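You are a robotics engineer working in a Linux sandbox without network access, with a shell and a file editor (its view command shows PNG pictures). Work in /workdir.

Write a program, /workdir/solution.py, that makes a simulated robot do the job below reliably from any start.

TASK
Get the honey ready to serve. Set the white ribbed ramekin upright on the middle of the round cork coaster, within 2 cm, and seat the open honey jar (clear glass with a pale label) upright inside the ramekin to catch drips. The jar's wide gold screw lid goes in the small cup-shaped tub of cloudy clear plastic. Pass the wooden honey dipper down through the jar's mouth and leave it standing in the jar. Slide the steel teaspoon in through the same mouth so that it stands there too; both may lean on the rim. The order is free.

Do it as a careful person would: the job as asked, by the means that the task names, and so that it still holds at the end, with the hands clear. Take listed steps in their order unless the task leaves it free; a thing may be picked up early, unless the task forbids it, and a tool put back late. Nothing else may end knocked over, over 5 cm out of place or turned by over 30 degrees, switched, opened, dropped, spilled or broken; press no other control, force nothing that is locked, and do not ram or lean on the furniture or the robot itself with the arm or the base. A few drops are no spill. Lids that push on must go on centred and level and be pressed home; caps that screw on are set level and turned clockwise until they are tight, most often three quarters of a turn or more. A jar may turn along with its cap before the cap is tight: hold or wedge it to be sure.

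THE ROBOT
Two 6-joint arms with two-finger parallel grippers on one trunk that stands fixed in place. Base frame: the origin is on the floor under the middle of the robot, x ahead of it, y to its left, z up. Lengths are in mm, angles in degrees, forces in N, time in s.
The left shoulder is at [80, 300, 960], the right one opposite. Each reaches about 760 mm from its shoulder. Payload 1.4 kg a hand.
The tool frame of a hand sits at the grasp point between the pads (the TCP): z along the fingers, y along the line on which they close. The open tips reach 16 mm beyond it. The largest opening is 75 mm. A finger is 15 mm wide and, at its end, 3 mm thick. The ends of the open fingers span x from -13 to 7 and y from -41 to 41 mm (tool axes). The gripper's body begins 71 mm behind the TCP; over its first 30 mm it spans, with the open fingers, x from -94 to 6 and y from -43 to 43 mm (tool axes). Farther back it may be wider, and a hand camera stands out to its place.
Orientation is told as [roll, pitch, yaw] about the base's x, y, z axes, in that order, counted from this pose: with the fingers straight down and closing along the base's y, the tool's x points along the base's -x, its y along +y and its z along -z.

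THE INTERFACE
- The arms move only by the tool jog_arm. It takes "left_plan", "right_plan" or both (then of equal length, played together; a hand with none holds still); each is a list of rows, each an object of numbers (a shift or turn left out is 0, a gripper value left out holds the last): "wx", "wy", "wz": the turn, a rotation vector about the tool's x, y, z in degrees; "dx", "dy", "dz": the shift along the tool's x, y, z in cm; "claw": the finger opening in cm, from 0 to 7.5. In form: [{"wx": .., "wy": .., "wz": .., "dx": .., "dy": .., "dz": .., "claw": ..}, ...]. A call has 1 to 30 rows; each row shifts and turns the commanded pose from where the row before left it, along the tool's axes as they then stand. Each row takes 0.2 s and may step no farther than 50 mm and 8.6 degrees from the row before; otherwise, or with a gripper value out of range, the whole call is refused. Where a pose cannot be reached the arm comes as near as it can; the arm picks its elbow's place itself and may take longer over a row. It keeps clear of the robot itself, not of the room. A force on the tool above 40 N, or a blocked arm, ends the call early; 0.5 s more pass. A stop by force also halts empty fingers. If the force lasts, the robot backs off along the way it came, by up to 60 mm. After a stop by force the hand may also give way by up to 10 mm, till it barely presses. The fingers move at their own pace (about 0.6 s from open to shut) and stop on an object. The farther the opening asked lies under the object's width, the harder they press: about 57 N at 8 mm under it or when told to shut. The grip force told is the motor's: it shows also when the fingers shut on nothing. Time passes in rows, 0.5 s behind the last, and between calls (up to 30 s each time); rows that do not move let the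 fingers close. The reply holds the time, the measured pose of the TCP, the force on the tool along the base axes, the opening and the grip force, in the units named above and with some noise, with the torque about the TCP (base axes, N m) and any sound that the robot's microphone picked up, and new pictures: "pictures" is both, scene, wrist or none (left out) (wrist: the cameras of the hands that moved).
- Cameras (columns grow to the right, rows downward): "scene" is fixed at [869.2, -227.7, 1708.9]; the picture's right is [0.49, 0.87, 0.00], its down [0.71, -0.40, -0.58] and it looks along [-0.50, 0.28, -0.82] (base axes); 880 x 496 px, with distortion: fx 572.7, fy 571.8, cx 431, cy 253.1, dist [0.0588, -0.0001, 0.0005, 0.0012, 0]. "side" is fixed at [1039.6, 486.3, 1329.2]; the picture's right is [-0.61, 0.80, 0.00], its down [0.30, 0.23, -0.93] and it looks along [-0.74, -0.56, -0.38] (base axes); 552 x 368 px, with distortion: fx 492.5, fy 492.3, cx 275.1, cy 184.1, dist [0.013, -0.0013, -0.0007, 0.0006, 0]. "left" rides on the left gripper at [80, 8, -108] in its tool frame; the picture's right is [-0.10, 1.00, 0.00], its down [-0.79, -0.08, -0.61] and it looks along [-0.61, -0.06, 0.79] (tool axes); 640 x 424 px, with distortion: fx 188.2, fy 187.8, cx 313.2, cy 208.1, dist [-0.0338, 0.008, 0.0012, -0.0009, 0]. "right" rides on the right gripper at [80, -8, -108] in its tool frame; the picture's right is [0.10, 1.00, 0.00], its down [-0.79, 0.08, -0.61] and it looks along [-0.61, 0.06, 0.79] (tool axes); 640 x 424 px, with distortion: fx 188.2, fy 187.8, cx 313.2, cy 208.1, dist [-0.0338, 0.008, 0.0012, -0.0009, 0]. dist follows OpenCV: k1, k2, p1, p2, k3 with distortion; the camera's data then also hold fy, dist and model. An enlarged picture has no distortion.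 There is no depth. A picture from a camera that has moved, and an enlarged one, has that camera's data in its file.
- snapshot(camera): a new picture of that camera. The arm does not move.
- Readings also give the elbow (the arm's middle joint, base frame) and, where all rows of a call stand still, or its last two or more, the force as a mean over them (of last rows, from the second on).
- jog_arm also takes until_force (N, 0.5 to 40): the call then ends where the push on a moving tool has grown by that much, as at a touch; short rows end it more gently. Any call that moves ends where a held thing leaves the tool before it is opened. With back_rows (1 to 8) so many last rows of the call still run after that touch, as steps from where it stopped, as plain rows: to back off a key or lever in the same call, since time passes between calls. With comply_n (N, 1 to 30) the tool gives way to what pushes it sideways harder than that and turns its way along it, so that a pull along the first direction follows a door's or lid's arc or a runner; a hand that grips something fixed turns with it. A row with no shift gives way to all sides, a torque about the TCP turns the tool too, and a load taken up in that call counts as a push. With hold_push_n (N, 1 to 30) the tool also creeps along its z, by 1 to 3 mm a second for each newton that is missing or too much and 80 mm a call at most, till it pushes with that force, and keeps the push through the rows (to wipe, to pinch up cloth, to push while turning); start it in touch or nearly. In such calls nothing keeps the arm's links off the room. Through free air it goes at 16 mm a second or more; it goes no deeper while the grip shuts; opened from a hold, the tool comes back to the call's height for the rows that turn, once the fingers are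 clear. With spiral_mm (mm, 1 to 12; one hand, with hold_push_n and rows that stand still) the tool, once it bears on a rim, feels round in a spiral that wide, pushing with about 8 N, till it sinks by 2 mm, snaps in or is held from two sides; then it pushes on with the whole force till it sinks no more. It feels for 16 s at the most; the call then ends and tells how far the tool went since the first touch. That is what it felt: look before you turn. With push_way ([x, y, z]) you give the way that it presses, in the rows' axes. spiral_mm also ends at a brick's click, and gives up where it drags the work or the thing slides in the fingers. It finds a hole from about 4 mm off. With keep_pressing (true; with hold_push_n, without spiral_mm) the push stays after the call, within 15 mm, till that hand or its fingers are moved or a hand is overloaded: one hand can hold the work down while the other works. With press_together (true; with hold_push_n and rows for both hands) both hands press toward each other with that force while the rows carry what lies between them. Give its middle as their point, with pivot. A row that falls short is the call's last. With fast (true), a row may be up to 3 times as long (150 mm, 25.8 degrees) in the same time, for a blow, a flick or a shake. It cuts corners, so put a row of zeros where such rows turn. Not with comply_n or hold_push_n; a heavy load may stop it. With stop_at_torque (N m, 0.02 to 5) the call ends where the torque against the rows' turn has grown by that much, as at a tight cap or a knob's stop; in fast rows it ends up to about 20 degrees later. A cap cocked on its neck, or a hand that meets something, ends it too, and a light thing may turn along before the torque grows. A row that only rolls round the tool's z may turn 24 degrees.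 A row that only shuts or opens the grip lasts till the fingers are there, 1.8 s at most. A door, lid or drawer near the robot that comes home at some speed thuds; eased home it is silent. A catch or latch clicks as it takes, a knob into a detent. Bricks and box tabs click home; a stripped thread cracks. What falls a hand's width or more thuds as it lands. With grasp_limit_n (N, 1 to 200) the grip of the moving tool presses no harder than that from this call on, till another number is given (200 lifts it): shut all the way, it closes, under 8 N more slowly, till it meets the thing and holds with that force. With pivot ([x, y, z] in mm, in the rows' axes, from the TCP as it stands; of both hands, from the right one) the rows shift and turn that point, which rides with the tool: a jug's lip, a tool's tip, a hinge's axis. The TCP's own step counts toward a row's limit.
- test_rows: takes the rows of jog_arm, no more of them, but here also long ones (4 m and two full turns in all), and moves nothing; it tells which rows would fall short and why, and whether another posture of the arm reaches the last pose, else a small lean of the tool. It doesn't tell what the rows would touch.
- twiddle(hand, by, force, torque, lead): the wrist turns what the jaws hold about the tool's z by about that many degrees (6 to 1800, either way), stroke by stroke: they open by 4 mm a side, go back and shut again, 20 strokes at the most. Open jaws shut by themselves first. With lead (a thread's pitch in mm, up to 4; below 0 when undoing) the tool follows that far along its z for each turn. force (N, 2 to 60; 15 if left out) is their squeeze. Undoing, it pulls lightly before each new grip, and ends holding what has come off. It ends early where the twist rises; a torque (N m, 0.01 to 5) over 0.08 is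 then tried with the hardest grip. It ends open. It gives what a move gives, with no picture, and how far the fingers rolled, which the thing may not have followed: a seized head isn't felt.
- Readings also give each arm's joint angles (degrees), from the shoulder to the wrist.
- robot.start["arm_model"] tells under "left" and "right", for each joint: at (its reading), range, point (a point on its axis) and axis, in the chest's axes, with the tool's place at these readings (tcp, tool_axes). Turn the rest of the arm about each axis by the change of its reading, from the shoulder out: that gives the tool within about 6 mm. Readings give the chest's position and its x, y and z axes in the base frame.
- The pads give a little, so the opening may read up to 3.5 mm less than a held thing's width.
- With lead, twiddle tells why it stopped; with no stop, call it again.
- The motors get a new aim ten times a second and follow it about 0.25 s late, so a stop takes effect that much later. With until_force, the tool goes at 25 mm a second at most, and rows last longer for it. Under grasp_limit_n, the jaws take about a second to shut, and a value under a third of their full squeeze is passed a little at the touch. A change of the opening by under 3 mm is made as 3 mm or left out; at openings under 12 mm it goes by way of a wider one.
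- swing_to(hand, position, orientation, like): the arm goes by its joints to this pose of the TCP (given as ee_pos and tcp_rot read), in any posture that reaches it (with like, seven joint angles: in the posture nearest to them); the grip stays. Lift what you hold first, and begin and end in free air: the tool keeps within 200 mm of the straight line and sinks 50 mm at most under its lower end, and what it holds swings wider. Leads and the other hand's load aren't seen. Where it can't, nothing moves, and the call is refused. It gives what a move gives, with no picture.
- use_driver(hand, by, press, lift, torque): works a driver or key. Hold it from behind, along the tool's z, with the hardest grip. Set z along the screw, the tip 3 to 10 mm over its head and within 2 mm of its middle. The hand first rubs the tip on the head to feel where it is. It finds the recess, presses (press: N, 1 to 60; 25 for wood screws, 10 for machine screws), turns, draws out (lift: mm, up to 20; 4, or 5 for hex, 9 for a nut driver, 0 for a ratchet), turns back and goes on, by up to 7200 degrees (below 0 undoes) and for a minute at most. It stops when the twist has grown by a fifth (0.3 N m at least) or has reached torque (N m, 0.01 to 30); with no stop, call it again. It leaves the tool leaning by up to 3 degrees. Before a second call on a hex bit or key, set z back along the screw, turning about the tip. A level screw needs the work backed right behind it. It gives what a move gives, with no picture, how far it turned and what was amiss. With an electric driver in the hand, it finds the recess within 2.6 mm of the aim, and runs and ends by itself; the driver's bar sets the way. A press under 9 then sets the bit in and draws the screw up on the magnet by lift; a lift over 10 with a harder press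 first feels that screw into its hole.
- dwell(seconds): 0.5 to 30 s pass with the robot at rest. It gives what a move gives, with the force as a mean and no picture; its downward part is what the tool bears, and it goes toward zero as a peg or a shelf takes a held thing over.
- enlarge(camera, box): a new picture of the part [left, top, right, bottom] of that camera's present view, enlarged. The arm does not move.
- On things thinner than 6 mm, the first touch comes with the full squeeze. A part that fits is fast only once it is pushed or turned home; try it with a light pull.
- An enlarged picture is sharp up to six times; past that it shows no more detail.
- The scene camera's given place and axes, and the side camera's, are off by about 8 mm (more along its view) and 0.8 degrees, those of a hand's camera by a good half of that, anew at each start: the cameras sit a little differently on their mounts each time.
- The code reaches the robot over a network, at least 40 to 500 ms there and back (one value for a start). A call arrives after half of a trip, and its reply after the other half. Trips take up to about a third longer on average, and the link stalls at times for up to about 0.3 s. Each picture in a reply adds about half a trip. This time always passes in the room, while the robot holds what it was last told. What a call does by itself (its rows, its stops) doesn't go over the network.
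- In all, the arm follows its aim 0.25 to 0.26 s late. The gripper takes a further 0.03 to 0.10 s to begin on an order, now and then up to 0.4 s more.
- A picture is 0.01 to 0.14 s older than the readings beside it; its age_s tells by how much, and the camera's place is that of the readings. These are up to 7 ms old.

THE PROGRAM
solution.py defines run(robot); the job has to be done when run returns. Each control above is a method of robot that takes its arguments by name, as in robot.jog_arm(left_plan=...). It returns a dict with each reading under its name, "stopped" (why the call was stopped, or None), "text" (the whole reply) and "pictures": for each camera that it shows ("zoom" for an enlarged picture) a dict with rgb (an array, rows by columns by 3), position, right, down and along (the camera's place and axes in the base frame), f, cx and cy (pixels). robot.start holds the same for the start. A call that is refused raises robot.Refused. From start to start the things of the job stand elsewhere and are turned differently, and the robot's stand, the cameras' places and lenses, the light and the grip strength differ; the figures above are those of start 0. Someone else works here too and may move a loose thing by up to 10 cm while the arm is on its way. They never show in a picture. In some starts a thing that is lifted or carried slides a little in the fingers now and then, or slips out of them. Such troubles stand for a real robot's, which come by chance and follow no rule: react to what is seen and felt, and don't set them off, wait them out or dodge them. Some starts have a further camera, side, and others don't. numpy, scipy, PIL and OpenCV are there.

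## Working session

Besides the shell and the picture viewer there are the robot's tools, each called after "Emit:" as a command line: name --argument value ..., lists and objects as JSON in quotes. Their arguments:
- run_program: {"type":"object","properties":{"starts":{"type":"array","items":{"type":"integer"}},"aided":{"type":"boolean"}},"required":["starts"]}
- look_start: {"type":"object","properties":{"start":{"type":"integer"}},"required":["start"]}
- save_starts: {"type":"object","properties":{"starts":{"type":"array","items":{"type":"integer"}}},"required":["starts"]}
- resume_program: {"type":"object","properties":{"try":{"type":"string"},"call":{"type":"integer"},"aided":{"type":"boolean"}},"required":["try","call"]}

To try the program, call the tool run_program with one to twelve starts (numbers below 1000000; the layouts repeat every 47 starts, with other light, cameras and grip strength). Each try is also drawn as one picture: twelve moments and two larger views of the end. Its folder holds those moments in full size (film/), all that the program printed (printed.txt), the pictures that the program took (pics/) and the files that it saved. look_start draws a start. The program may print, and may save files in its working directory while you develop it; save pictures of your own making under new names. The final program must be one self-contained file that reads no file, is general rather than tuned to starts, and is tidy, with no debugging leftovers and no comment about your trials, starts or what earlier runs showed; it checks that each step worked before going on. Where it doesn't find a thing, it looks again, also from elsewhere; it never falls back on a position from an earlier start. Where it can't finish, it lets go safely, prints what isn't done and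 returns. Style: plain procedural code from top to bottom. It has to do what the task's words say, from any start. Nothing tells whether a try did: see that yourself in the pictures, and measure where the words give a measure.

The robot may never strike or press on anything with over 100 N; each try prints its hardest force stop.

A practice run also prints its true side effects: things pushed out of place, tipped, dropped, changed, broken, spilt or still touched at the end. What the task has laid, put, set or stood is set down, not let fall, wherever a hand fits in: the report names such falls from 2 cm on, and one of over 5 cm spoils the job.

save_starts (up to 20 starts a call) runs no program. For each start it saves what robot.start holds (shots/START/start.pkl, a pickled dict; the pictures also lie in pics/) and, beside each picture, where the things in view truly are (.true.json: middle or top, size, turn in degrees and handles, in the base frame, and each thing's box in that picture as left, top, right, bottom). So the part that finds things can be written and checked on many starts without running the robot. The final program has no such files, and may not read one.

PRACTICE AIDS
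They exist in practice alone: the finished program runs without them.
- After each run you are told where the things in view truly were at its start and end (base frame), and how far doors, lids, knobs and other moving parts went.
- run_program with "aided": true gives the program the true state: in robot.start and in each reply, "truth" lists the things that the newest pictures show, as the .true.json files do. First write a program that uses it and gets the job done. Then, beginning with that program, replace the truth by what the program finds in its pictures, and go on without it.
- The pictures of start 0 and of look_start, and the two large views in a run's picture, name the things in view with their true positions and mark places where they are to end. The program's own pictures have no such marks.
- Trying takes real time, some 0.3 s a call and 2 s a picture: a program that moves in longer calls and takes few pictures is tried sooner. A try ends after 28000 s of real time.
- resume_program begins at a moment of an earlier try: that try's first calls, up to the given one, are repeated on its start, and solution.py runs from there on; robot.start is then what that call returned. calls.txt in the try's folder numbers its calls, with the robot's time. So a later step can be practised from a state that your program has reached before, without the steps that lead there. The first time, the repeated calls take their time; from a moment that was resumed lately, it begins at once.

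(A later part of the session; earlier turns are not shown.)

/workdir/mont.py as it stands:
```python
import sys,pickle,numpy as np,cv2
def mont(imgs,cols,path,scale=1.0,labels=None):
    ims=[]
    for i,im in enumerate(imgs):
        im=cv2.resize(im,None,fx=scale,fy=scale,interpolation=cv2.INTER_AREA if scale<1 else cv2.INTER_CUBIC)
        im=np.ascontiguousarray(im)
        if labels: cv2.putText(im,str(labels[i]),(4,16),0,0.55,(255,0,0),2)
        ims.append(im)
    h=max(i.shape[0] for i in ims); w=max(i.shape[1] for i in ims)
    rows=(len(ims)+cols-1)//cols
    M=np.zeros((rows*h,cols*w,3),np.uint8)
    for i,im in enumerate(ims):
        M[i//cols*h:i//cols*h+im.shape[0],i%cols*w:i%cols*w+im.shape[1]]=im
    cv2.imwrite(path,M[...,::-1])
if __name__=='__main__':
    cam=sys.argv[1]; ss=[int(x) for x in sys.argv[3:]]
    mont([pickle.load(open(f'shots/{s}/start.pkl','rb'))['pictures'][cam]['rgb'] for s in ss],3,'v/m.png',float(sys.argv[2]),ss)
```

```bash
cd /workdir && cat src/h_planning.py src/i_handling.py src/j_job.py; cat dev.py
```

```text
# ---------------------------------------------------------------- planning grasps

# For each thing: the opening to take it with, the grip force and the opening read when it is held.
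OPENING = {'ramekin': 34, 'jar': 75, 'lid': 75, 'dipper': 28, 'spoon': 26}
GRIP_FORCE = {'ramekin': 50, 'jar': 40, 'lid': 22, 'dipper': 35, 'spoon': 35}
HELD_WIDTH = {'ramekin': (3, 11), 'jar': (47, 59), 'lid': (54, 63), 'dipper': (3, 12), 'spoon': (1, 11)}
HOVER = {'ramekin': 22, 'jar': 50, 'lid': 10, 'dipper': 106, 'spoon': 106}  # height above its goal to come in at
# Places on a handle: x, z, how far beyond the grasp point it then lies, and the sideways lean that the grip bears.
HANDLE = {'dipper': [(0, -45, 11, 10), (0, 5, 8, 14)], 'spoon': [(3.5, -45, 12, 2.7), (-1.5, -15, 8, 12), (-6, 12, 4, 9)]}
LIFT, BACK = 25, 55
NO_WAY = 1e4


def tip_drop(tilt):
    """How far the fingertips reach below the grasp point."""
    return 16 * np.cos(np.radians(tilt)) + 6 * np.sin(np.radians(tilt))


def grasps(name):
    """Tool poses, in a thing's own frame, to take it by, and what each costs."""
    if name == 'ramekin':  # by its wall
        found = [(shift(0, y, 39) @ hand_pose(0, tilt), ((tilt - 45) / 10) ** 2) for y in (-41, 41) for tilt in range(33, 61, 3)]
    elif name == 'jar':  # by its neck
        found = [(shift(0, 0, 79 + tip_drop(tilt)) @ hand_pose(0, tilt), ((tilt - 58) / 12) ** 2) for tilt in range(44, 80, 4)]
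    elif name == 'lid':  # across its sides
        found = [(shift(-6, 0, 2 + tip_drop(tilt)) @ hand_pose(0, tilt), ((tilt - 38) / 12) ** 2) for tilt in range(20, 50, 4)]
    else:  # by the handle, with the fingertips
        found = [(shift(x, 0, z) @ spin(Z, roll) @ spin(Y, 90 + lean) @ spin(Z, flip) @ shift(0, 0, -deep),
                  (roll / bearable) ** 2 + (lean / 20) ** 2 + (z > -40))
                 for x, z, deep, bearable in HANDLE[name]
                 for roll in (-34, -24, -16, -8, -4, 0, 4, 8, 16, 24, 34) if abs(roll) < 3 * bearable
                 for lean in range(-40, 41, 10) for flip in (0, 180)]
    return np.array([pose for pose, _ in found]), np.array([cost for _, cost in found])


def turned(pose):
    """A round thing's pose in all its turns."""
    return pose[..., None, :, :] @ spin(Z, np.arange(0, 360, 6.0))


def reach_cost(job, hand, name, tools, lift, touching=()):
    """How awkward these tool poses are, with the way up from them and the way back."""
    poses = np.stack([tools, shift(UP * lift) @ tools, tools @ shift(0, 0, -BACK)])
    q, room = reach_for(hand, poses)
    room = room.min(0)
    cost = (np.maximum(16 - room, 0) / 5) ** 2 + np.maximum(5 - room, 0) ** 2 + (q[0, ..., 4] / 30) ** 2 + (q[0, ..., 5] / 100) ** 2
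    able = room > -4
    if able.any():
        balls = hand_balls(OPENING[name])
        finger_gap = clearance(job, poses[:, able], balls[:-len(BODY)], (name, 'counter', *touching)).min(0)
        body_gap = clearance(job, poses[:, able], BODY, (name,)).min(0)
        cost[able] += (np.maximum(12 - finger_gap, 0) / 5) ** 2 + (np.maximum(28 - body_gap, 0) / 9) ** 2
        cost[able] += 3 * np.maximum(4 - finger_gap, 0) ** 2 + 3 * np.maximum(10 - body_gap, 0) ** 2
    return cost + NO_WAY * (~able | (cost > 120))


def goals(job, name, hand):
    """Poses in which a hand could let a thing go at its destination, and what each costs."""
    seat = job.places[INTO[name]][:3, 3]
    if name == 'lid':  # the fingers are too wide for the tub and stay just above its rim
        tilts = np.array([0, 8, 16, 24, 32])
        poses = turned(shift(seat + UP * (HEIGHT['tub'] + 9)))[:, None] @ spin(Y, -tilts)
        return poses.reshape(-1, 4, 4), np.tile((tilts / 12) ** 2, len(poses))
    seat = shift(seat + UP * FLOOR[INTO[name]])
    if name not in UTENSILS:
        return turned(seat), np.zeros(len(turned(seat)))
    toward = heading(seat[:3, 3] - shoulder(hand))
    if name == 'dipper':  # head to one side and handle to the other, as the spoon's hand will come at it
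        other = 'left' if job.places.get('spoon', seat)[1, 3] > 0 else 'right'
        toward = heading(seat[:3, 3] - shoulder(other)) - 90 * SIDE[other]
    leans = np.array([8, 14, 20] if name == 'dipper' else [0, 6])
    poses = turned(seat @ spin(Z, toward) @ shift(leans, 0, 0) @ spin(Y, 180 - leans) @ shift(0, 0, -70))
    return poses.reshape(-1, 4, 4), np.repeat(((leans - leans.mean()) / 6) ** 2, poses.shape[1])


def goal_cost(job, hand, name, poses, held):
    """Cost of bringing a thing, held by these grasps, to these poses at its destination."""
    return reach_cost(job, hand, name, poses[:, None] @ held, HOVER[name], () if name in UTENSILS else (INTO[name],))


def ways_to_take(job, name, starts):
    """Cost of taking a thing straight to its destination, for each hand, start and grasp."""
    held, dislike = grasps(name)
    costs = []
    for hand in SIDE:
        poses, extra = goals(job, name, hand)
        onward = (goal_cost(job, hand, name, poses, held) + extra[:, None]).min(0) + dislike
        cost = np.full((len(starts), len(held)), NO_WAY)
        useful = onward < NO_WAY
        cost[:, useful] = reach_cost(job, hand, name, starts[:, None] @ held[useful], LIFT) + onward[useful]
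        costs.append(cost)
    return np.array(costs)


def free_places(job, name):
    """Poses in which a thing could be put down on bare counter, among the things as they first stood."""
    x, y = (a.ravel() for a in np.meshgrid(np.arange(WORK_LOW[0], WORK_HIGH[0], 30), np.arange(WORK_LOW[1], WORK_HIGH[1], 30)))
    poses = on_counter(name, x[:, None], y[:, None], np.arange(0, 360, 20.0) if name in UTENSILS else 0).reshape(-1, 4, 4)
    balls = thing_balls(name, np.eye(4))
    gap = np.minimum(clearance(job, poses, balls, (name, 'counter')), 45)
    keep = (overhang(job, apply(poses, balls[:, :3])).max(-1) < 0) & (gap > 20)
    poses, gap = poses[keep], gap[keep]
    floor = ([[7, y, z] for y in (-25, 0, 25) for z in range(-80, 81, 20)] if name in UTENSILS else
             [[r * np.cos(a), r * np.sin(a), 0] for r in (20, 40, 60) for a in np.arange(12) * np.pi / 6])
    bare = np.max([sample(view['bare'], *pixels(view, poses, floor)) for view in job.overviews], axis=0).mean(-1)
    here = length(poses[:, :3, 3] - job.places[name][:3, 3])
    return poses[bare > 0.85], (((45 - gap) / 12) ** 2 + 20 * (1 - bare) + here / 200)[bare > 0.85]


def plan(job, name, turns):
    """The best way to move a thing on: to its destination, or else (less gladly with each turn) to where it can be taken better."""
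    held, dislike = grasps(name)
    starts = job.places[name][None] if name in UTENSILS else turned(job.places[name])
    cost = ways_to_take(job, name, starts)
    stop = None
    if cost.min() > 9:
        stops, extra = free_places(job, name)
        stops = stops[:, None] if name in UTENSILS else turned(stops)
        onward = ways_to_take(job, name, stops.reshape(-1, 4, 4)).min((0, 2)).reshape(stops.shape[:2]).min(1) + extra
        if onward.min(initial=NO_WAY) < NO_WAY:  # a place from which it has to be moved once more is better than none
            onward = np.minimum(onward, extra + np.min([length(stops[:, 0, :3, 3] - shoulder(hand)) for hand in SIDE], axis=0) / 10)
        order, count = np.argsort(onward), 70 if name in UTENSILS else 8
        best = np.concatenate([order[:count], order[count::len(order) // count + 1]])
        stops, onward = stops[best].reshape(-1, 4, 4), np.repeat(onward[best], stops.shape[1])
        put = np.array([reach_cost(job, hand, name, stops[:, None] @ held, LIFT) + 2 * onward[:, None] for hand in SIDE])
        take = np.array([reach_cost(job, hand, name, starts[:, None] @ held, LIFT) for hand in SIDE])
        via = take + put.min(1, keepdims=True, initial=NO_WAY) + dislike
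        if via.min() < min(2 * cost.min() - 10 - 6 * max(turns - 1, 0), NO_WAY):
            cost = via
            h, _, g = np.unravel_index(cost.argmin(), cost.shape)
            stop = stops[put[h, :, g].argmin()]
    h, s, g = np.unravel_index(cost.argmin(), cost.shape)
    return SimpleNamespace(name=name, hand=list(SIDE)[h], grasp=inverse(job.places[name]) @ starts[s] @ held[g],
                           held=held[g], stop=stop, cost=cost.min())


# ---------------------------------------------------------------- picking up and putting down

NOSE = {name: [0, 0, 60 * (name in UTENSILS), 1] for name in INTO}  # the part that goes in first
JAR_INSIDE = np.array([(4, 32), (62, 32), (78, 25.5), (84, 24), (96, 24), (99, 60)]).T  # height and radius
UTENSIL_BALLS = {
    'dipper': np.array([(0, 0, z, r) for r, z in WALLS['dipper'][:-2]] + [(0, 0, z, 4) for z in (-46, -14, 3)]),
    'spoon': np.array([(x, side * r, z, 1) for x, (r, z) in zip(SPOON_ARCH, WALLS['spoon']) for side in (-1, 1)]
                      + [(2, 0, 38, 4), (3, 0, 48, 4), (1, 0, 58, 4)]),
}


def holds(job, hand):
    return job.held is not None and HELD_WIDTH[job.held][0] < job.reply[hand + '_width'] < HELD_WIDTH[job.held][1]


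def tip_height(pose, opening):
    """Height of the lowest fingertip corner above the counter."""
    return apply(pose, np.array([(x, y * opening / 2, 16) for x in (-8, 6) for y in (-1, 1)]))[:, 2].min() - COUNTER


def check_grip(job, hand):
    if not holds(job, hand):
        raise Mishap(f'the {job.held} is not in the fingers')


def see_in_hand(job, hand):
    """Makes sure that the thing is still held; the hand's own camera tells how a utensil sits in the fingers."""
    check_grip(job, hand)
    if job.held not in UTENSILS:
        return
    name, pose = job.held, tool(job, hand)
    view, pinch = take_view(job, hand, surroundings(name, pose @ job.in_hand, 40)), pose @ shift(FINGERTIPS)
    from_pinch = shift(-FINGERTIPS) @ job.in_hand
    guesses = [(pose @ job.in_hand, 0.6)]  # each with the score that it needs
    edge_on = name == 'spoon' and job.reply[hand + '_width'] < 3.2
    if not edge_on:  # it may have swung or slid
        slips = spin(Y, np.arange(-90, 91, 3.0))[:, None] @ shift(np.arange(-20, 21, 4.0)[:, None] * from_pinch[:3, Z])
        poses = pinch @ slips.reshape(-1, 4, 4) @ from_pinch
        guesses.append((poses[match(view, name, poses, 2).argmax()], 0.63))
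    elif abs(from_pinch[1, Y]) > 0.7:  # the spoon has rolled over onto the flats of its handle
        handle = from_pinch[:3, :3] @ [-0.17, 0, 0.985]
        guesses = [(pinch @ twist([0, 0, 0, *(roll * handle)]) @ from_pinch, 0) for roll in (-90, 90)]
    best = 0
    for guess, need in guesses:
        seen, score = refine([view], name, guess, [1, 1.5, 1, 3, 0, 3] if edge_on else [4, 1.5, 3, 5, 4, 3], 10, 2, 0.004, pinch)
        if score - need > best:
            best, job.in_hand = score - need, inverse(pose) @ seen


def sight_target(job, step):
    """Brings the hand up to a thing. Returns the thing's pose as the hand's own camera has it."""
    name, hand, back, place = step.name, step.hand, BACK, job.places[step.name]
    steeper = max(angle_between((place @ step.grasp)[:3, Z], -UP) - 52, 0)  # so that the camera looks down on it
    for _ in range(4):
        travel(job, hand, place @ step.grasp @ spin(Y, steeper) @ shift(0, 0, -back))
        seen = look_at(job, hand, name, 40)
        if seen is None and back > BACK:
            deny(job, name, f'the {name} is no longer where it was')
        if seen is None:
            back += 45
            continue
        moved, place = length((seen - place)[:3, 3]), seen
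        if moved > 32:
            raise Mishap(f'the {name} has moved')
        if moved < 10:
            break
    if steeper or back > BACK:
        settle(job, hand, place @ step.grasp @ shift(0, 0, -BACK), 4)
    return place


def pick_up(job, step):
    name, hand = step.name, step.hand
    set_fingers(job, hand, OPENING[name])
    place = sight_target(job, step)
    goal = place @ step.grasp
    if name in ('ramekin', 'jar'):
        settle(job, hand, goal @ shift(0, 0, -35), 2.5)
        settle(job, hand, goal, 2.0, slack=2.5)
    else:  # flat things are taken with the fingertips on the counter
        goal = shift(UP * (rise_of(name, place) - tip_height(goal, OPENING[name]))) @ goal
        settle(job, hand, shift(UP * 22) @ goal, 1.5, FINGERTIPS)
        height = touch_down(job, hand, goal, FINGERTIPS)
        if height > 18:
            raise Mishap(f'the fingers met something above the {name}')
        place = shift(UP * height) @ place
        if name == 'spoon':  # the tips of a leaning hand rise as they close, and the handle is thin
            set_fingers(job, hand, 14)
            touch_down(job, hand, shift(UP * (height - 2)) @ goal, FINGERTIPS, press=4)
    set_fingers(job, hand, 0, GRIP_FORCE[name])
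    job.held, job.taken_at = name, tool(job, hand)
    job.in_hand = inverse(job.taken_at) @ place
    if not holds(job, hand):
        deny(job, name, f'the fingers missed the {name}')
    settle(job, hand, shift(UP * LIFT) @ job.taken_at, 6)
    check_grip(job, hand)


def let_go(job, hand, opening):
    """Eases off, opens the fingers and backs away."""
    glide(job, hand, shift(UP * -3) @ tool(job, hand))
    if job.held in job.places:
        put_on_map(job, job.held, tool(job, hand) @ job.in_hand)
    job.held = None
    for _ in range(3):
        width = set_fingers(job, hand, opening)
        if width > opening - 4:
            break
        set_fingers(job, hand, max(width - 4, 0), 5)  # caught inside a rim
        settle(job, hand, shift(UP * 12) @ tool(job, hand), 5)
    settle(job, hand, tool(job, hand) @ shift(0, 0, -BACK), 10)


def set_down(job, hand, goal):
    """Puts the held thing on the counter, with the hand in this pose."""
    name = job.held
    travel(job, hand, shift(UP * LIFT) @ goal)
    touch_down(job, hand, goal)
    let_go(job, hand, OPENING[name])
    put_on_map(job, name, at_rest(name, job.places[name]))


def line_up(job, hand):
    """Corrects where the held thing hangs from how the other cameras see it over its destination. Returns by how much."""
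    name, pose = job.held, tool(job, hand) @ job.in_hand
    views = views_at_seat(job, name, pose, hand)
    seen, score = refine(views, name, pose, [6, 6, 3, 3, 3, 3], 12, 3, 0.005) if views else (pose, 0)
    if score < 0.25:
        return 0.0
    job.in_hand = inverse(tool(job, hand)) @ seen
    return length((seen - pose)[:3] @ NOSE[name])


def way_in(job, hand):
    """The pose in which to let the held thing go at its destination, and the slope of the way to it."""
    name, held = job.held, inverse(job.in_hand)
    poses, extra = goals(job, name, hand)
    cost = goal_cost(job, hand, name, poses, held[None])[:, 0] + extra
    pose, way = poses[cost.argmin()], UP
    if name in UTENSILS:
        pose, way = way_into_jar(job, hand, pose)
    if goal_cost(job, hand, name, pose[None], held[None]).min() >= NO_WAY:
        raise Mishap(f'the {name} cannot be brought to its place as it is held')
    return pose, way


def way_into_jar(job, hand, pose):
    """A utensil's pose near this one, and the slope of the way to it, that keep it clearest of the glass and the other."""
< truncated lines 287-298 >
...ces['jar']) @ poses, balls[:, :3])
        wall = (np.interp(p[..., 2], *JAR_INSIDE) - length(p[..., :2]) - balls[:, 3]).min((0, 2))
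        other = clearance(job, poses, balls, others).min(0)
        awkward = reach_cost(job, hand, name, end @ held, HOVER[name]) % NO_WAY
        return -8 * np.exp(-wall / 3) - 4 * np.exp(-other / 3) - awkward / 5 - 0.1 * length(v / (spread + 1e-6)) ** 2

    return path(climb(score, spread, 10, 2))


def nose_miss(job, hand, pose):
    """How far the held thing's nose is from where it would be in this pose."""
    return (pose - tool(job, hand) @ job.in_hand)[:3] @ NOSE[job.held]


def hover(job, hand, pose):
    """Brings the held thing into a pose just over its destination. Returns whether it has got there."""
    name, planned = job.held, job.in_hand
    travel(job, hand, shift(UP * 6) @ pose @ inverse(planned))
    see_in_hand(job, hand)
    for _ in range(4):
        if angle_between(planned[:3, Z], job.in_hand[:3, Z]) > 14 and name in UTENSILS:
            return False
        settle(job, hand, pose @ inverse(job.in_hand), 2, job.in_hand[:3] @ NOSE[name])
        if line_up(job, hand) < 3:
            break
    settle(job, hand, pose @ inverse(job.in_hand), 1.2, job.in_hand[:3] @ NOSE[name])
    return length(nose_miss(job, hand, pose)[:2]) < 3.5


def go_down(job, hand, end, way, leeway):
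    """Lowers the held thing into its last pose. Returns whether it has got that near; if not, it is lifted again."""
    name = job.held
    goal, nose = end @ inverse(job.in_hand), job.in_hand[:3] @ NOSE[name]
    if name == 'lid':
        settle(job, hand, goal, 1.5, nose, 2.5)
        return holds(job, hand)
    height = touch_down(job, hand, goal, nose, way, -2 if name in UTENSILS else 2)
    see_in_hand(job, hand)
    if height < leeway and length(nose_miss(job, hand, end)) < leeway + 10:
        return True
    glide(job, hand, shift(way * HOVER[name]) @ goal)
    see_in_hand(job, hand)
    return False


def deliver(job, hand):
    """Brings the held thing to its destination and lets it go there."""
    name = job.held
    see_in_hand(job, hand)
    for leeway in (16, 19, 25, 35) if name in UTENSILS else (10, 10, 10, 10):
        end, way = way_in(job, hand)
        if hover(job, hand, shift(way * HOVER[name]) @ end) and go_down(job, hand, end, way, leeway):
            let_go(job, hand, OPENING[name])
            job.done.add(name)
            return
        for other in job.done.intersection(UTENSILS):  # it may have been pushed aside
            is_home(job, other, hand)
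    raise Mishap(f'the {name} does not go down into its place')


def withdraw(job, hand):
    """Parks a hand. What it still holds goes back to where it was taken from, or else onto whatever lies below."""
    for attempt in range(4):
        try:
            if holds(job, hand) and attempt < 2:
                set_down(job, hand, job.taken_at)
            elif holds(job, hand):
                touch_down(job, hand, shift(UP * (job.taken_at - tool(job, hand))[2, 3]) @ tool(job, hand))
                let_go(job, hand, OPENING[job.held])
            elif job.held:
                forget(job, job.held)
                set_fingers(job, hand, OPENING[job.held])
                job.held = None
            if attempt < 3 and clearance(job, tool(job, hand), hand_balls(job.reply[hand + '_width'])) < 15:
                glide(job, hand, tool(job, hand) @ shift(0, 0, -BACK))
            return park(job, hand)
        except (Mishap, job.robot.Refused) as mishap:
            print(f'While drawing back: {mishap}.')
            restart_command(job, hand)
    raise Mishap(f'the {hand} arm cannot draw back')


# ---------------------------------------------------------------- the job

ORDER = ('lid', 'ramekin', 'jar', 'dipper', 'spoon')
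SECTORS = [(hand, np.array([x, SIDE[hand] * y, COUNTER])) for x, y in ((520, 250), (620, 60), (430, 60)) for hand in SIDE]
MOST_TURNS = 12  # for one thing


def new_job(robot):
    job = SimpleNamespace(robot=robot, reply=robot.start, arm={}, places={}, done=set(), denied=[], overviews=[], known_counter=None,
                          held=None, in_hand=None, taken_at=None, mark={}, marks=[], sightings=[],
                          joint_error={hand: np.zeros(6) for hand in SIDE}, finger_shift={hand: np.zeros(3) for hand in SIDE})
    job.mount = {camera: (inverse(read_pose(robot.start, camera)) if camera in SIDE else np.eye(4)) @ stated_pose(picture)
                 for camera, picture in robot.start['pictures'].items()}
    job.camera_error = {camera: np.zeros(6) for camera in job.mount}
    return job


def get_ready(job):
    """Draws the arms back, finds the things, and calibrates cameras and arms on them."""
    for hand in SIDE:
        restart_command(job, hand)
        pose = tool(job, hand)
        glide(job, hand, shift(-35, 0, max(COUNTER + 100 - pose[2, 3], 0)) @ pose, 25)
        park(job, hand)
    job.overviews = [take_view(job, camera, WORK_AREA) for camera in fixed_cameras(job)]
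    for name in SHOWS:
        search(job, name, job.overviews[:1])
    for view in job.overviews[1:]:
        sight_all(job, view, 30)
    centre = np.mean([pose[:3, 3] for pose in job.places.values()] or [[*(WORK_LOW + WORK_HIGH) / 2, COUNTER]], axis=0)
    for hand in SIDE:
        look_round(job, hand, centre + [0, 30 * SIDE[hand], 0])
    survey(job)


def survey(job):
    """With the arms parked, checks that each thing is where the map has it, and looks for those that are not."""
    job.overviews = [take_view(job, camera, WORK_AREA) for camera in fixed_cameras(job)]
    for name in ('lid', 'tub', *UTENSILS, 'jar', 'ramekin', 'coaster'):
        if any(name in beneath(other) for other in job.done):
            continue  # it is known by what it bears
        if name in job.done:
            if is_home(job, name):
                follow(job, name)
                continue
            forget(job, name)
        elif name in job.places and any(look_at(job, camera, name, 25) is not None for camera in fixed_cameras(job)):
            continue
        if not search(job, name, job.overviews) and name not in job.places and is_home(job, name):
            job.done.add(name)
    for hand, target in SECTORS:
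        if len(job.places) < len(SHOWS):
            look_round(job, hand, target)
    if job.known_counter is None:
        if not job.places:
            raise Mishap('none of the things is to be seen')
        middles = np.array([pose[:2, 3] for pose in job.places.values()])
        job.known_counter = middles.min(0) - [12, 60], middles.max(0) + [30, 60]
    for name in SHOWS:
        if name not in job.places:
            search(job, name, job.overviews, weak=True)


def next_step(job, turns):
    """A plan for the first thing that can be moved on; one that keeps failing waits for the others."""
    for name in sorted(ORDER, key=lambda name: turns[name] // 4):
        if name in job.places and name not in job.done and is_ready(job, name) and turns[name] < MOST_TURNS:
            step = plan(job, name, turns[name])
            if step.cost < NO_WAY:
                turns[name] += 1
                return step
    return None


def carry_out(job, step):
    try:
        pick_up(job, step)
        if step.stop is None:
            deliver(job, step.hand)
        else:
            set_down(job, step.hand, step.stop @ step.held)
    except Mishap as mishap:
        print(f'Trying again: {mishap}.')
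    withdraw(job, step.hand)


def run(robot):
    job, turns = new_job(robot), dict.fromkeys(ORDER, 0)
    try:
        get_ready(job)
        while step := next_step(job, turns):
            carry_out(job, step)
            survey(job)
    except (Mishap, robot.Refused) as trouble:
        print(f'Giving up: {trouble}.')
    for name in ORDER:
        if name not in job.done:
            print(f'Not done: the {name} is not at the {INTO[name]}.')


# ======== dev wrapper (never part of the final program)
import pickle, time, traceback
np.set_printoptions(precision=1, suppress=True, linewidth=200)
TN={'ramekin':'ramekin','coaster':'coaster','jar':'honey jar','lid':'lid','tub':'clear plastic tub','dipper':'honey dipper','spoon':'teaspoon'}
DEV=SimpleNamespace(f=None,truth={},job=None,n=0,calls=0,views=[],t0=time.time(),depth=0)
def LOG(*a):
    if DEV.f is None: DEV.f=open('log.txt','w')
    t=DEV.job.reply.get('time_s',0) if DEV.job else 0
    print(f'[{DEV.calls:3d} {t:4.0f}]',*[round(float(x),2) if isinstance(x,(float,np.floating)) else x for x in a],file=DEV.f,flush=True)
def _truth(r):
    for o in r.get('truth') or []:
        for n in TN:
            if o['name']==TN[n] and 'centre' in o and 'size' in o: DEV.truth[n]=o
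def TRUE(n): return np.array(DEV.truth[n]['centre']) if n in DEV.truth else np.full(3,np.nan)
def ERR(n,pose): return middle(n,pose)-TRUE(n)
class _Robot:
    def __init__(s,robot): s.r=robot; s.start=robot.start; s.Refused=robot.Refused; _truth(robot.start)
    def __getattr__(s,k):
        def call(**a):
            r=getattr(s.r,k)(**a); DEV.calls+=1; _truth(r)
            if k=='enlarge': DEV.pic=r['pictures']['zoom']
            if 'out of reach' in r.get('text',''): LOG('REACH',[l[-60:] for l in r['text'].split('\n') if 'out of reach' in l])
            if r.get('stopped'): LOG('STOPPED',r['stopped'])
            if 'ound' in r.get('text','') or 'thud' in r.get('text',''): LOG('SOUND',[l for l in r['text'].split('\n') if 'ound' in l or 'thud' in l][:2])
            return r
        return call
def wrap(name,after=None,before=None):
    f=globals()[name]
    def g(*a,**k):
        if a and isinstance(a[0],SimpleNamespace): DEV.job=a[0]
        b=before(*a,**k) if before else None
        r=f(*a,**k)
        if after:
            try: after(r,b,*a,**k)
            except Exception as e: LOG('logfail',name,repr(e))
        return r
    globals()[name]=g
def _view(r,b,job,camera,points,box=None):
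    if r is None: return
    import inspect
    who=[f.function for f in inspect.stack()[2:8] if f.function!='g'][0]
    DEV.views.append(dict(call=DEV.calls,who=who,camera=camera,pose=r['pose'].copy(),q=r['q'],target=np.mean(points,axis=0),
        jpg=cv2.imencode('.png',DEV.pic['rgb'])[1],f=DEV.pic['f'],cx=DEV.pic['cx'],cy=DEV.pic['cy'],clear=np.packbits(r['clear']>0.5),
        places={n:p.copy() for n,p in job.places.items()},held=job.held,in_hand=job.in_hand,tools={h:tool(job,h) for h in SIDE},
        width={h:job.reply[h+'_width'] for h in SIDE},truth=dict(DEV.truth),done=set(job.done)))
wrap('take_view',_view)
def _map(job): return ' '.join(f"{n[:3]}{ERR(n,p)[:2]}" for n,p in job.places.items())
wrap('search',lambda r,b,job,name,views,weak=False:LOG('search',name,weak*'WEAK',views[0]['camera'],r,DEV.spots[-1:],ERR(name,job.places[name]) if r else ''))
wrap('look_round',lambda r,b,job,hand,t:LOG('look_round',hand,'je',job.joint_error[hand],'fs',job.finger_shift[hand],'n',sum(s[0]==hand for s in job.sightings),_map(job)))
wrap('look_at',lambda r,b,job,camera,name,*a:LOG('look_at',camera,name,DEV.spots[-1],'seen-map',None if r is None else (r-job.places[name])[:3,3],'err',ERR(name,job.places[name])))
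wrap('plan',lambda r,b,job,name,turns:LOG('PLAN',name,r.hand,'cost',r.cost,'tilt',angle_between((job.places[name]@r.grasp)[:3,Z],-UP),'held',r.held[:3,3],'stop',None if r.stop is None else r.stop[:2,3]))
wrap('settle',lambda r,b,job,hand,goal,within=1.5,point=(0,0,0),slack=4:LOG(' settle',DEV.calls-b,'miss',shortfall(job,hand,goal,point),'trim',job.arm[hand].trim[1:4]),lambda *a,**k:DEV.calls)
wrap('touch_down',lambda r,b,job,hand,goal,point=(0,0,0),*a,**k:LOG(' touch',DEV.calls-b,'at',r,'miss',shortfall(job,hand,goal,point),'F',np.array(job.reply[hand+'_contact_force'])),lambda *a,**k:DEV.calls)
wrap('set_fingers',lambda r,b,job,hand,o,force=200:LOG(' fingers',o,'->',r,job.reply[hand+'_grip_force']))
def _held(job,hand):
    P=tool(job,hand)@job.in_hand; n=job.held
    return 'err',ERR(n,P),'tilt',angle_between(P[:3,Z],UP),DEV.truth.get(n,{}).get('tilt'),'w',job.reply[hand+'_width']
DEV.score=0
def _sc(r,b,*a,**k): DEV.score=r[1]
wrap('refine',_sc)
def _spot(r,b,view,name,*a): DEV.spots.append(f'{name[:3]}{r[1]:.2f}')
DEV.spots=[]; wrap('spot',_spot); wrap('sight',_spot)
wrap('see_in_hand',lambda r,b,job,hand:LOG(' in_hand',DEV.score,'change',untwist(inverse(b)@job.in_hand),*_held(job,hand)) if job.held in UTENSILS else None,lambda job,hand:job.in_hand.copy())
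def _lu(r,b,job,hand):
    P=tool(job,hand)@job.in_hand; n=job.held
    LOG(' line_up',r,'score',DEV.score,'pre',b,'relerr',ERR(n,P)-ERR(INTO[n],job.places[INTO[n]]),'tilt',angle_between(P[:3,Z],UP),DEV.truth.get(n,{}).get('tilt'))
wrap('line_up',_lu,lambda job,hand:ERR(job.held,tool(job,hand)@job.in_hand)-ERR(INTO[job.held],job.places[INTO[job.held]]))
DEV.seat=[]
wrap('set_right',lambda r,b,job,v,names:DEV.seat.append(f"{v['camera'][:2]} {r[1]:.2f}{(apply(inverse(v['pose']),job.places[names[0]][None,:3,3])-apply(inverse(r[0]),job.places[names[0]][None,:3,3]))[0,:2].round()}"))
wrap('views_at_seat',lambda r,b,job,name,pose,busy=None:LOG('  seat',*DEV.seat),lambda *a,**k:DEV.seat.clear())
wrap('see_at_home',_sc)
wrap('is_home',lambda r,b,job,n,busy=None:LOG('home',n,r,DEV.score,'relerr',ERR(n,job.places[n])-ERR(INTO[n],job.places[INTO[n]]) if r else '','true rel',TRUE(n)-TRUE(INTO[n]),DEV.truth.get(n,{}).get('tilt')))
_print=print
def print(*a,**k):
    if 'file' not in k: LOG('PRINT',*a)
    _print(*a,**k)
wrap('way_in',lambda r,b,job,hand:LOG(' way_in tip',r[0][:3]@[0,0,70*(job.held in UTENSILS),1]-job.places[INTO[job.held]][:3,3],'axis',r[0][:3,Z]*100,'way',r[1]*100))
DEV.q=[]
wrap('drive',lambda r,b,job,hand,path:DEV.q.append((DEV.calls,hand,job.held,job.arm[hand].aim.copy(),job.arm[hand].lead.copy(),job.arm[hand].trim.copy(),joint_angles(hand,read_pose(job.reply,hand)),len(path))))
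def _trim(r,b,job,hand,goal,point,gain):
    if gain==0.5: DEV.steps.append(shortfall(job,hand,goal,point)[:2].round(1).tolist()+[round((tool(job,hand)[2]@[*point,1])-900,1)])
wrap('trim',_trim); DEV.steps=[]
wrap('touch_down',lambda *a,**k:LOG('   steps',str(np.array(DEV.steps).tolist()).replace(',','')),lambda *a,**k:DEV.steps.clear())
_ih=is_home; DEV.fh=set()
def _false(r,b,job):
    if not DEV.truth: return
    for n in ORDER:
        if n not in job.done and n in job.places and is_ready(job,n) and n not in ('lid','ramekin') and (n,'dipper' in job.done) not in DEV.fh:
            DEV.fh.add((n,'dipper' in job.done))
            keep=dict(job.places),dict(job.mark); LOG('falsehome:'); _ih(job,n); job.places,job.mark=keep
wrap('survey',_false)
_run=run
def run(robot):
    try: _run(_Robot(robot))
    except Exception: LOG(traceback.format_exc()); print('EXC',traceback.format_exc().strip().split('\n')[-1])
    finally:
        LOG('END real',time.time()-DEV.t0,'pics',len(DEV.views)); pickle.dump(DEV.views,open('views.pkl','wb')); pickle.dump(DEV.q,open('q.pkl','wb'))
```

```bash
cd /workdir; cat ed.py lg.sh; ls runs | tail -30
```

```text
def sub(f,a,b,n=1):
    import glob
    f=glob.glob(f'/workdir/src/{f}_*.py')[0] if len(f)==1 else f
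    s=open(f).read(); assert s.count(a)>=1,(f,a); assert n==0 or s.count(a)==1,('many',f,a); open(f,'w').write(s.replace(a,b))
#!/bin/bash
# lg.sh run-prefix [tail lines] [grep -v pattern]
grep -v '^ *File\|^    \|^$' runs/$1/log.txt | grep -v "${3:-zzzz}" | cut -c1-${4:-210} | tail -${2:-1000}
026_start18
026_start19
026_start21
026_start26
026_start8
027_start18
028_start13
028_start20
028_start21
028_start22
028_start25
028_start26
028_start27
028_start28
028_start30
028_start31
028_start5
028_start7
029_start1
029_start2
029_start21
029_start3
029_start32
029_start33
029_start34
029_start35
029_start36
029_start37
029_start38
029_start5
```

```bash
cd /workdir && sed -n 150,175p src/i_handling.py; cat lib.py; ./lg.sh 029_start35 400 'settle\|steps\|seat\|fingers\|look_at' 200 | tail -50
```

```text
    """A utensil's pose near this one, and the slope of the way to it, that keep it clearest of the glass and the other."""
    name, held = job.held, inverse(job.in_hand)
    tip, balls = shift(pose[:3] @ [0, 0, 70, 1]), UTENSIL_BALLS[name]
    others = ('counter', *(other for other in job.places if other == name or other not in UTENSILS))
    spread = np.array([10, 10, 0, 4, 4, 15, 6, 6] if name == 'spoon' else [3, 3, 0, 2, 2, 5, 3, 3])

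    def path(v):
        return tip @ twist(v[..., :6]) @ inverse(tip) @ pose, pose[:3, Z] / pose[2, Z] + (v[..., [6, 7, 2]] - v[..., :3]) / 70

    def score(v, _):
        end, way = path(v)
        poses = shift(np.linspace(0, 100, 14)[:, None, None] * way) @ end
        p = apply(inverse(job.places['jar']) @ poses, balls[:, :3])
        wall = (np.interp(p[..., 2], *JAR_INSIDE) - length(p[..., :2]) - balls[:, 3]).min((0, 2))
        other = clearance(job, poses, balls, others).min(0)
        awkward = reach_cost(job, hand, name, end @ held, HOVER[name]) % NO_WAY
        return -8 * np.exp(-wall / 3) - 4 * np.exp(-other / 3) - awkward / 5 - 0.1 * length(v / (spread + 1e-6)) ** 2

    return path(climb(score, spread, 10, 2))


def nose_miss(job, hand, pose):
    """How far the held thing's nose is from where it would be in this pose."""
    return (pose - tool(job, hand) @ job.in_hand)[:3] @ NOSE[job.held]


import pickle,json,glob,time,sys
for f in sorted(glob.glob('/workdir/src/[a-z]_*.py')): exec(compile(open(f).read(),f,'exec'))
from mont import mont
np.set_printoptions(precision=2,suppress=True,linewidth=200)
TN={'ramekin':'ramekin','coaster':'coaster','jar':'honey jar','lid':'lid','tub':'clear plastic tub','dipper':'honey dipper','spoon':'teaspoon'}
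def nominal(p):
    T=shift(p['position']); T[:3,:3]=Rotation.from_matrix(np.array([p['right'],p['down'],p['along']]).T).as_matrix(); return T
def undist(p):
    if 'dist' not in p: return p
    K=np.array([[p['f'],0,p['cx']],[0,p['fy'],p['cy']],[0,0,1]]); K2=K.copy(); K2[1,1]=p['f']
    q=dict(p); q['rgb']=cv2.undistort(p['rgb'],K,np.array(p['dist']),None,K2); del q['dist']; return q
def tru(things,n):
    o=[o for o in things if o['name']==TN[n] and 'centre' in o and 'size' in o]
    return on_counter(n,*o[0]['centre'][:2],o[0]['yaw']) if o else None
def draw(im,view,name,pose,col=(255,0,0),r=1):
    eye=inverse(pose)[:3]@view['pose'][:,3]
    if name!='spoon': pose=pose@spin(Z,np.degrees(np.arctan2(eye[1],eye[0])))
    for u,v in zip(*pixels(view,pose,outline(name,length(eye[:2]))[0])):
        if abs(u)<5e3 and abs(v)<5e3: cv2.circle(im,(int(round(u)),int(round(v))),r,col,-1)
    return im
def load(run):
    V=pickle.load(open(sorted(glob.glob(f'runs/{run}*/views.pkl'),key=len)[0],'rb'))
    return V
def mkview(d):
    rgb=cv2.imdecode(d['jpg'],1); v=make_view({'rgb':rgb,'f':d['f'],'cx':d['cx'],'cy':d['cy']},d['pose'],d['target'])
    v['clear']=np.unpackbits(d['clear'])[:rgb.shape[0]*rgb.shape[1]].reshape(rgb.shape[:2]).astype(np.float32); v.update(camera=d['camera'],q=d['q']); return v
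def show(ds,cols=3,scale=0.6,marks=True,path='v/m.png'):
    ims=[];lab=[]
    for d in ds:
        v=mkview(d); im=v['rgb'].astype(np.uint8).copy()
        if marks:
            im[v['clear']<0.5]=im[v['clear']<0.5]*0.8+[0,0,50]
            for n,p in d['places'].items():
                if n!=d['held']: draw(im,v,n,p,(0,200,0))
            if d['held']:
                h=min(SIDE,key=lambda h:length((d['tools'][h]-shift(550,0,950))[:3,3])); draw(im,v,d['held'],d['tools'][h]@d['in_hand'])
        s=scale*640/max(im.shape[:2]); ims.append(cv2.resize(im,None,fx=s,fy=s,interpolation=cv2.INTER_AREA)); lab.append(f"{d['call']} {d['who']} {d['camera']}")
    mont(ims,cols,path,1.0,lab)
[200  251] PLAN dipper right cost 1.14 tilt 5.18 held [-11.    0.8 -45. ] stop None
[214  291]  touch 8 at -0.77 miss [-0.1 -0.1  0.8] F [ 3.  -0.3  9.2]
[217  295]  in_hand 0.43 change [ 0.1  8.9  2.1 -0.7 -1.4  2.6] err [-0.3  4.8 -2.9] tilt 85.41 1 w 7.6
[217  295]  way_in tip [ -7.6 -11.8   4. ] axis [-12.5 -19.1 -97.4] way [  9.5  14.7 100. ]
[221  308]  in_hand 0.45 change [0. 0. 0. 0. 0. 0.] err [ 5.2  5.4 -0.1] tilt 166.66 83 w 7.6
[225  310]  line_up 5.34 score 0.94 pre [ 7.5 -0.2  0.8] relerr [ 1.7  3.4 -0. ] tilt 166.1 83
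[230  314]  line_up 2.56 score 0.94 pre [2.1 0.5 0. ] relerr [ 1.8  3.9 -0.2] tilt 166.56 82
[248  341]  touch 17 at -0.68 miss [-1.5  0.2  0.7] F [0.7 0.7 4.3]
[249  341]  in_hand 0.31 change [0. 0. 0. 0. 0. 0.] err [-0.1 10.  -1.4] tilt 167.37 83 w 7.6
[260  352] home lid True 0.75 relerr [ 0.7  0.6 -2.3] true rel [  0.   0. -21.] 3
[264  352] home dipper True 0.3 relerr [3.4 2.2 0.4] true rel [ 5.  5. 23.] 77
[265  352] falsehome:
[269  352] home spoon False 0.09 relerr  true rel [-195.  356.  -55.] 0
[269  352] PLAN spoon left cost 7.27 tilt 4.0 held [ -8.5  -0.8 -45. ] stop None
[276  378] PRINT Trying again: the spoon is no longer where it was.
[284  385] home lid True 0.67 relerr [-0.9 -0.6 -0.4] true rel [  0.   0. -21.] 3
[288  385] home dipper True 0.32 relerr [ 3.   2.1 -0.7] true rel [ 5.  5. 23.] 77
[293  385] search spoon  scene True ['spo0.59'] [0.1 1.  0. ]
[293  385] PLAN spoon left cost 6.53 tilt 10.76 held [ -8.3  -0.8 -47.1] stop None
[306  420]  touch 8 at 0.03 miss [ 0.3  0.4 -0. ] F [4.4 1.4 9.3]
[309  424]  touch 2 at 1.01 miss [ 5.4 -1.  -1. ] F [ 4.4  2.9 12.8]
[312  428]  in_hand 0.72 change [ 3.  -5.5 -0.3 -3.  -0.2  9.2] err [-4.   3.5 -0.9] tilt 89.46 18 w 7.8
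[312  428]  way_in tip [-17.9  12.8   4. ] axis [ -6.3   4.6 -99.7] way [ 17.  -11.9 100. ]
[316  441]  in_hand 0.7 change [-0.  -0.4  0.3 -0.2 -0.6  6.4] err [5.6 8.3 4.7] tilt 174.91 86 w 7.8
[321  445]  line_up 8.43 score 0.57 pre [6.3 0.5 6.2] relerr [ 1.4  0.9 -0.1] tilt 174.91 86
[326  450]  line_up 0.9 score 0.61 pre [ 1.5 -0.3 -1.6] relerr [ 2.2 -0.1 -0.1] tilt 174.65 86
[345  478]  touch 17 at -0.56 miss [-0.6  0.2  0.6] F [ 6.5 -4.7  0.6]
[346  478]  in_hand 0.68 change [ 31.4  -3.9 -47.4  24.  100.4   9.2] err [ 32.  -10.1  44.4] tilt 80.89 88 w 7.6
[348  482]  in_hand 0.75 change [-19.3  11.9  14.1  -8.2 -13.8  -7.9] err [ 44.3 -19.6  24.3] tilt 95.91 88 w 7.6
[351  482] home dipper True 0.3 relerr [ 2.7  2.2 -1.7] true rel [ 5.  5. 23.] 77
[351  482] PRINT Trying again: the spoon cannot be brought to its place as it is held.
[361  507]  touch 7 at 1.17 miss [-0.2  0.3 -1.2] F [4.4 1.6 7. ]
[372  518] home lid True 0.68 relerr [-0.4 -1.1 -0.7] true rel [  0.   0. -21.] 3
[376  518] home dipper True 0.32 relerr [ 2.9  2.1 -1. ] true rel [ 5.  5. 23.] 77
[377  518] PLAN spoon left cost 5.53 tilt 10.76 held [ -8.3  -0.8 -47.1] stop None
[391  551]  touch 8 at -0.03 miss [-0.6  0.2  0. ] F [ 4.8  1.5 10.5]
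[394  555]  touch 2 at 1.11 miss [ 4.9 -0.8 -1.1] F [ 3.6  4.5 13.8]
[397  558]  in_hand 0.48 change [ 2.5 -6.  -0.5 -0.3 -0.9  7.3] err [-2.8  3.7 -1. ] tilt 88.9 16 w 7.6
[397  558]  way_in tip [-18.9  11.6   4. ] axis [ -6.9   3.8 -99.7] way [ 17.4 -11.3 100. ]
[401  572]  in_hand 0.79 change [-1.5  0.8  0.3 -0.4 -1.   9.8] err [3.7 7.4 5.2] tilt 174.18 86 w 7.6
[405  574]  line_up 6.78 score 0.55 pre [ 5.1 -0.2  4.8] relerr [1.8 0.1 0.2] tilt 175.42 87
[409  578]  line_up 3.16 score 0.56 pre [ 3.9  3.3 -0.6] relerr [ 1.9  0.7 -0.6] tilt 174.66 87
[415  583]  line_up 3.22 score 0.52 pre [2.  0.3 0.8] relerr [ 1.5  0.5 -2.3] tilt 176.49 87
[421  589]  line_up 0.88 score 0.57 pre [ 1.5  0.8 -2.5] relerr [ 2.3  1.4 -1. ] tilt 174.83 86
[440  616]  touch 15 at -2.65 miss [ 1.1 -0.6  2.7] F [ 4.6 -4.6  0.1]
[441  616]  in_hand 0.48 change [ 0. -0.  0.  0.  0.  0.] err [-0.9  4.2 -1.9] tilt 174.93 86 w 7.8
[452  627] home lid True 0.75 relerr [ 1.3  0.3 -1.6] true rel [  0.   0. -21.] 3
[456  627] home dipper True 0.3 relerr [ 2.9  1.3 -1. ] true rel [ 6.  5. 23.] 77
[460  627] home spoon True 0.32 relerr [ 0.1 -2.2  1. ] true rel [ 2. -3. 18.] 65
[460  627] END real 1051.13 pics 192
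```

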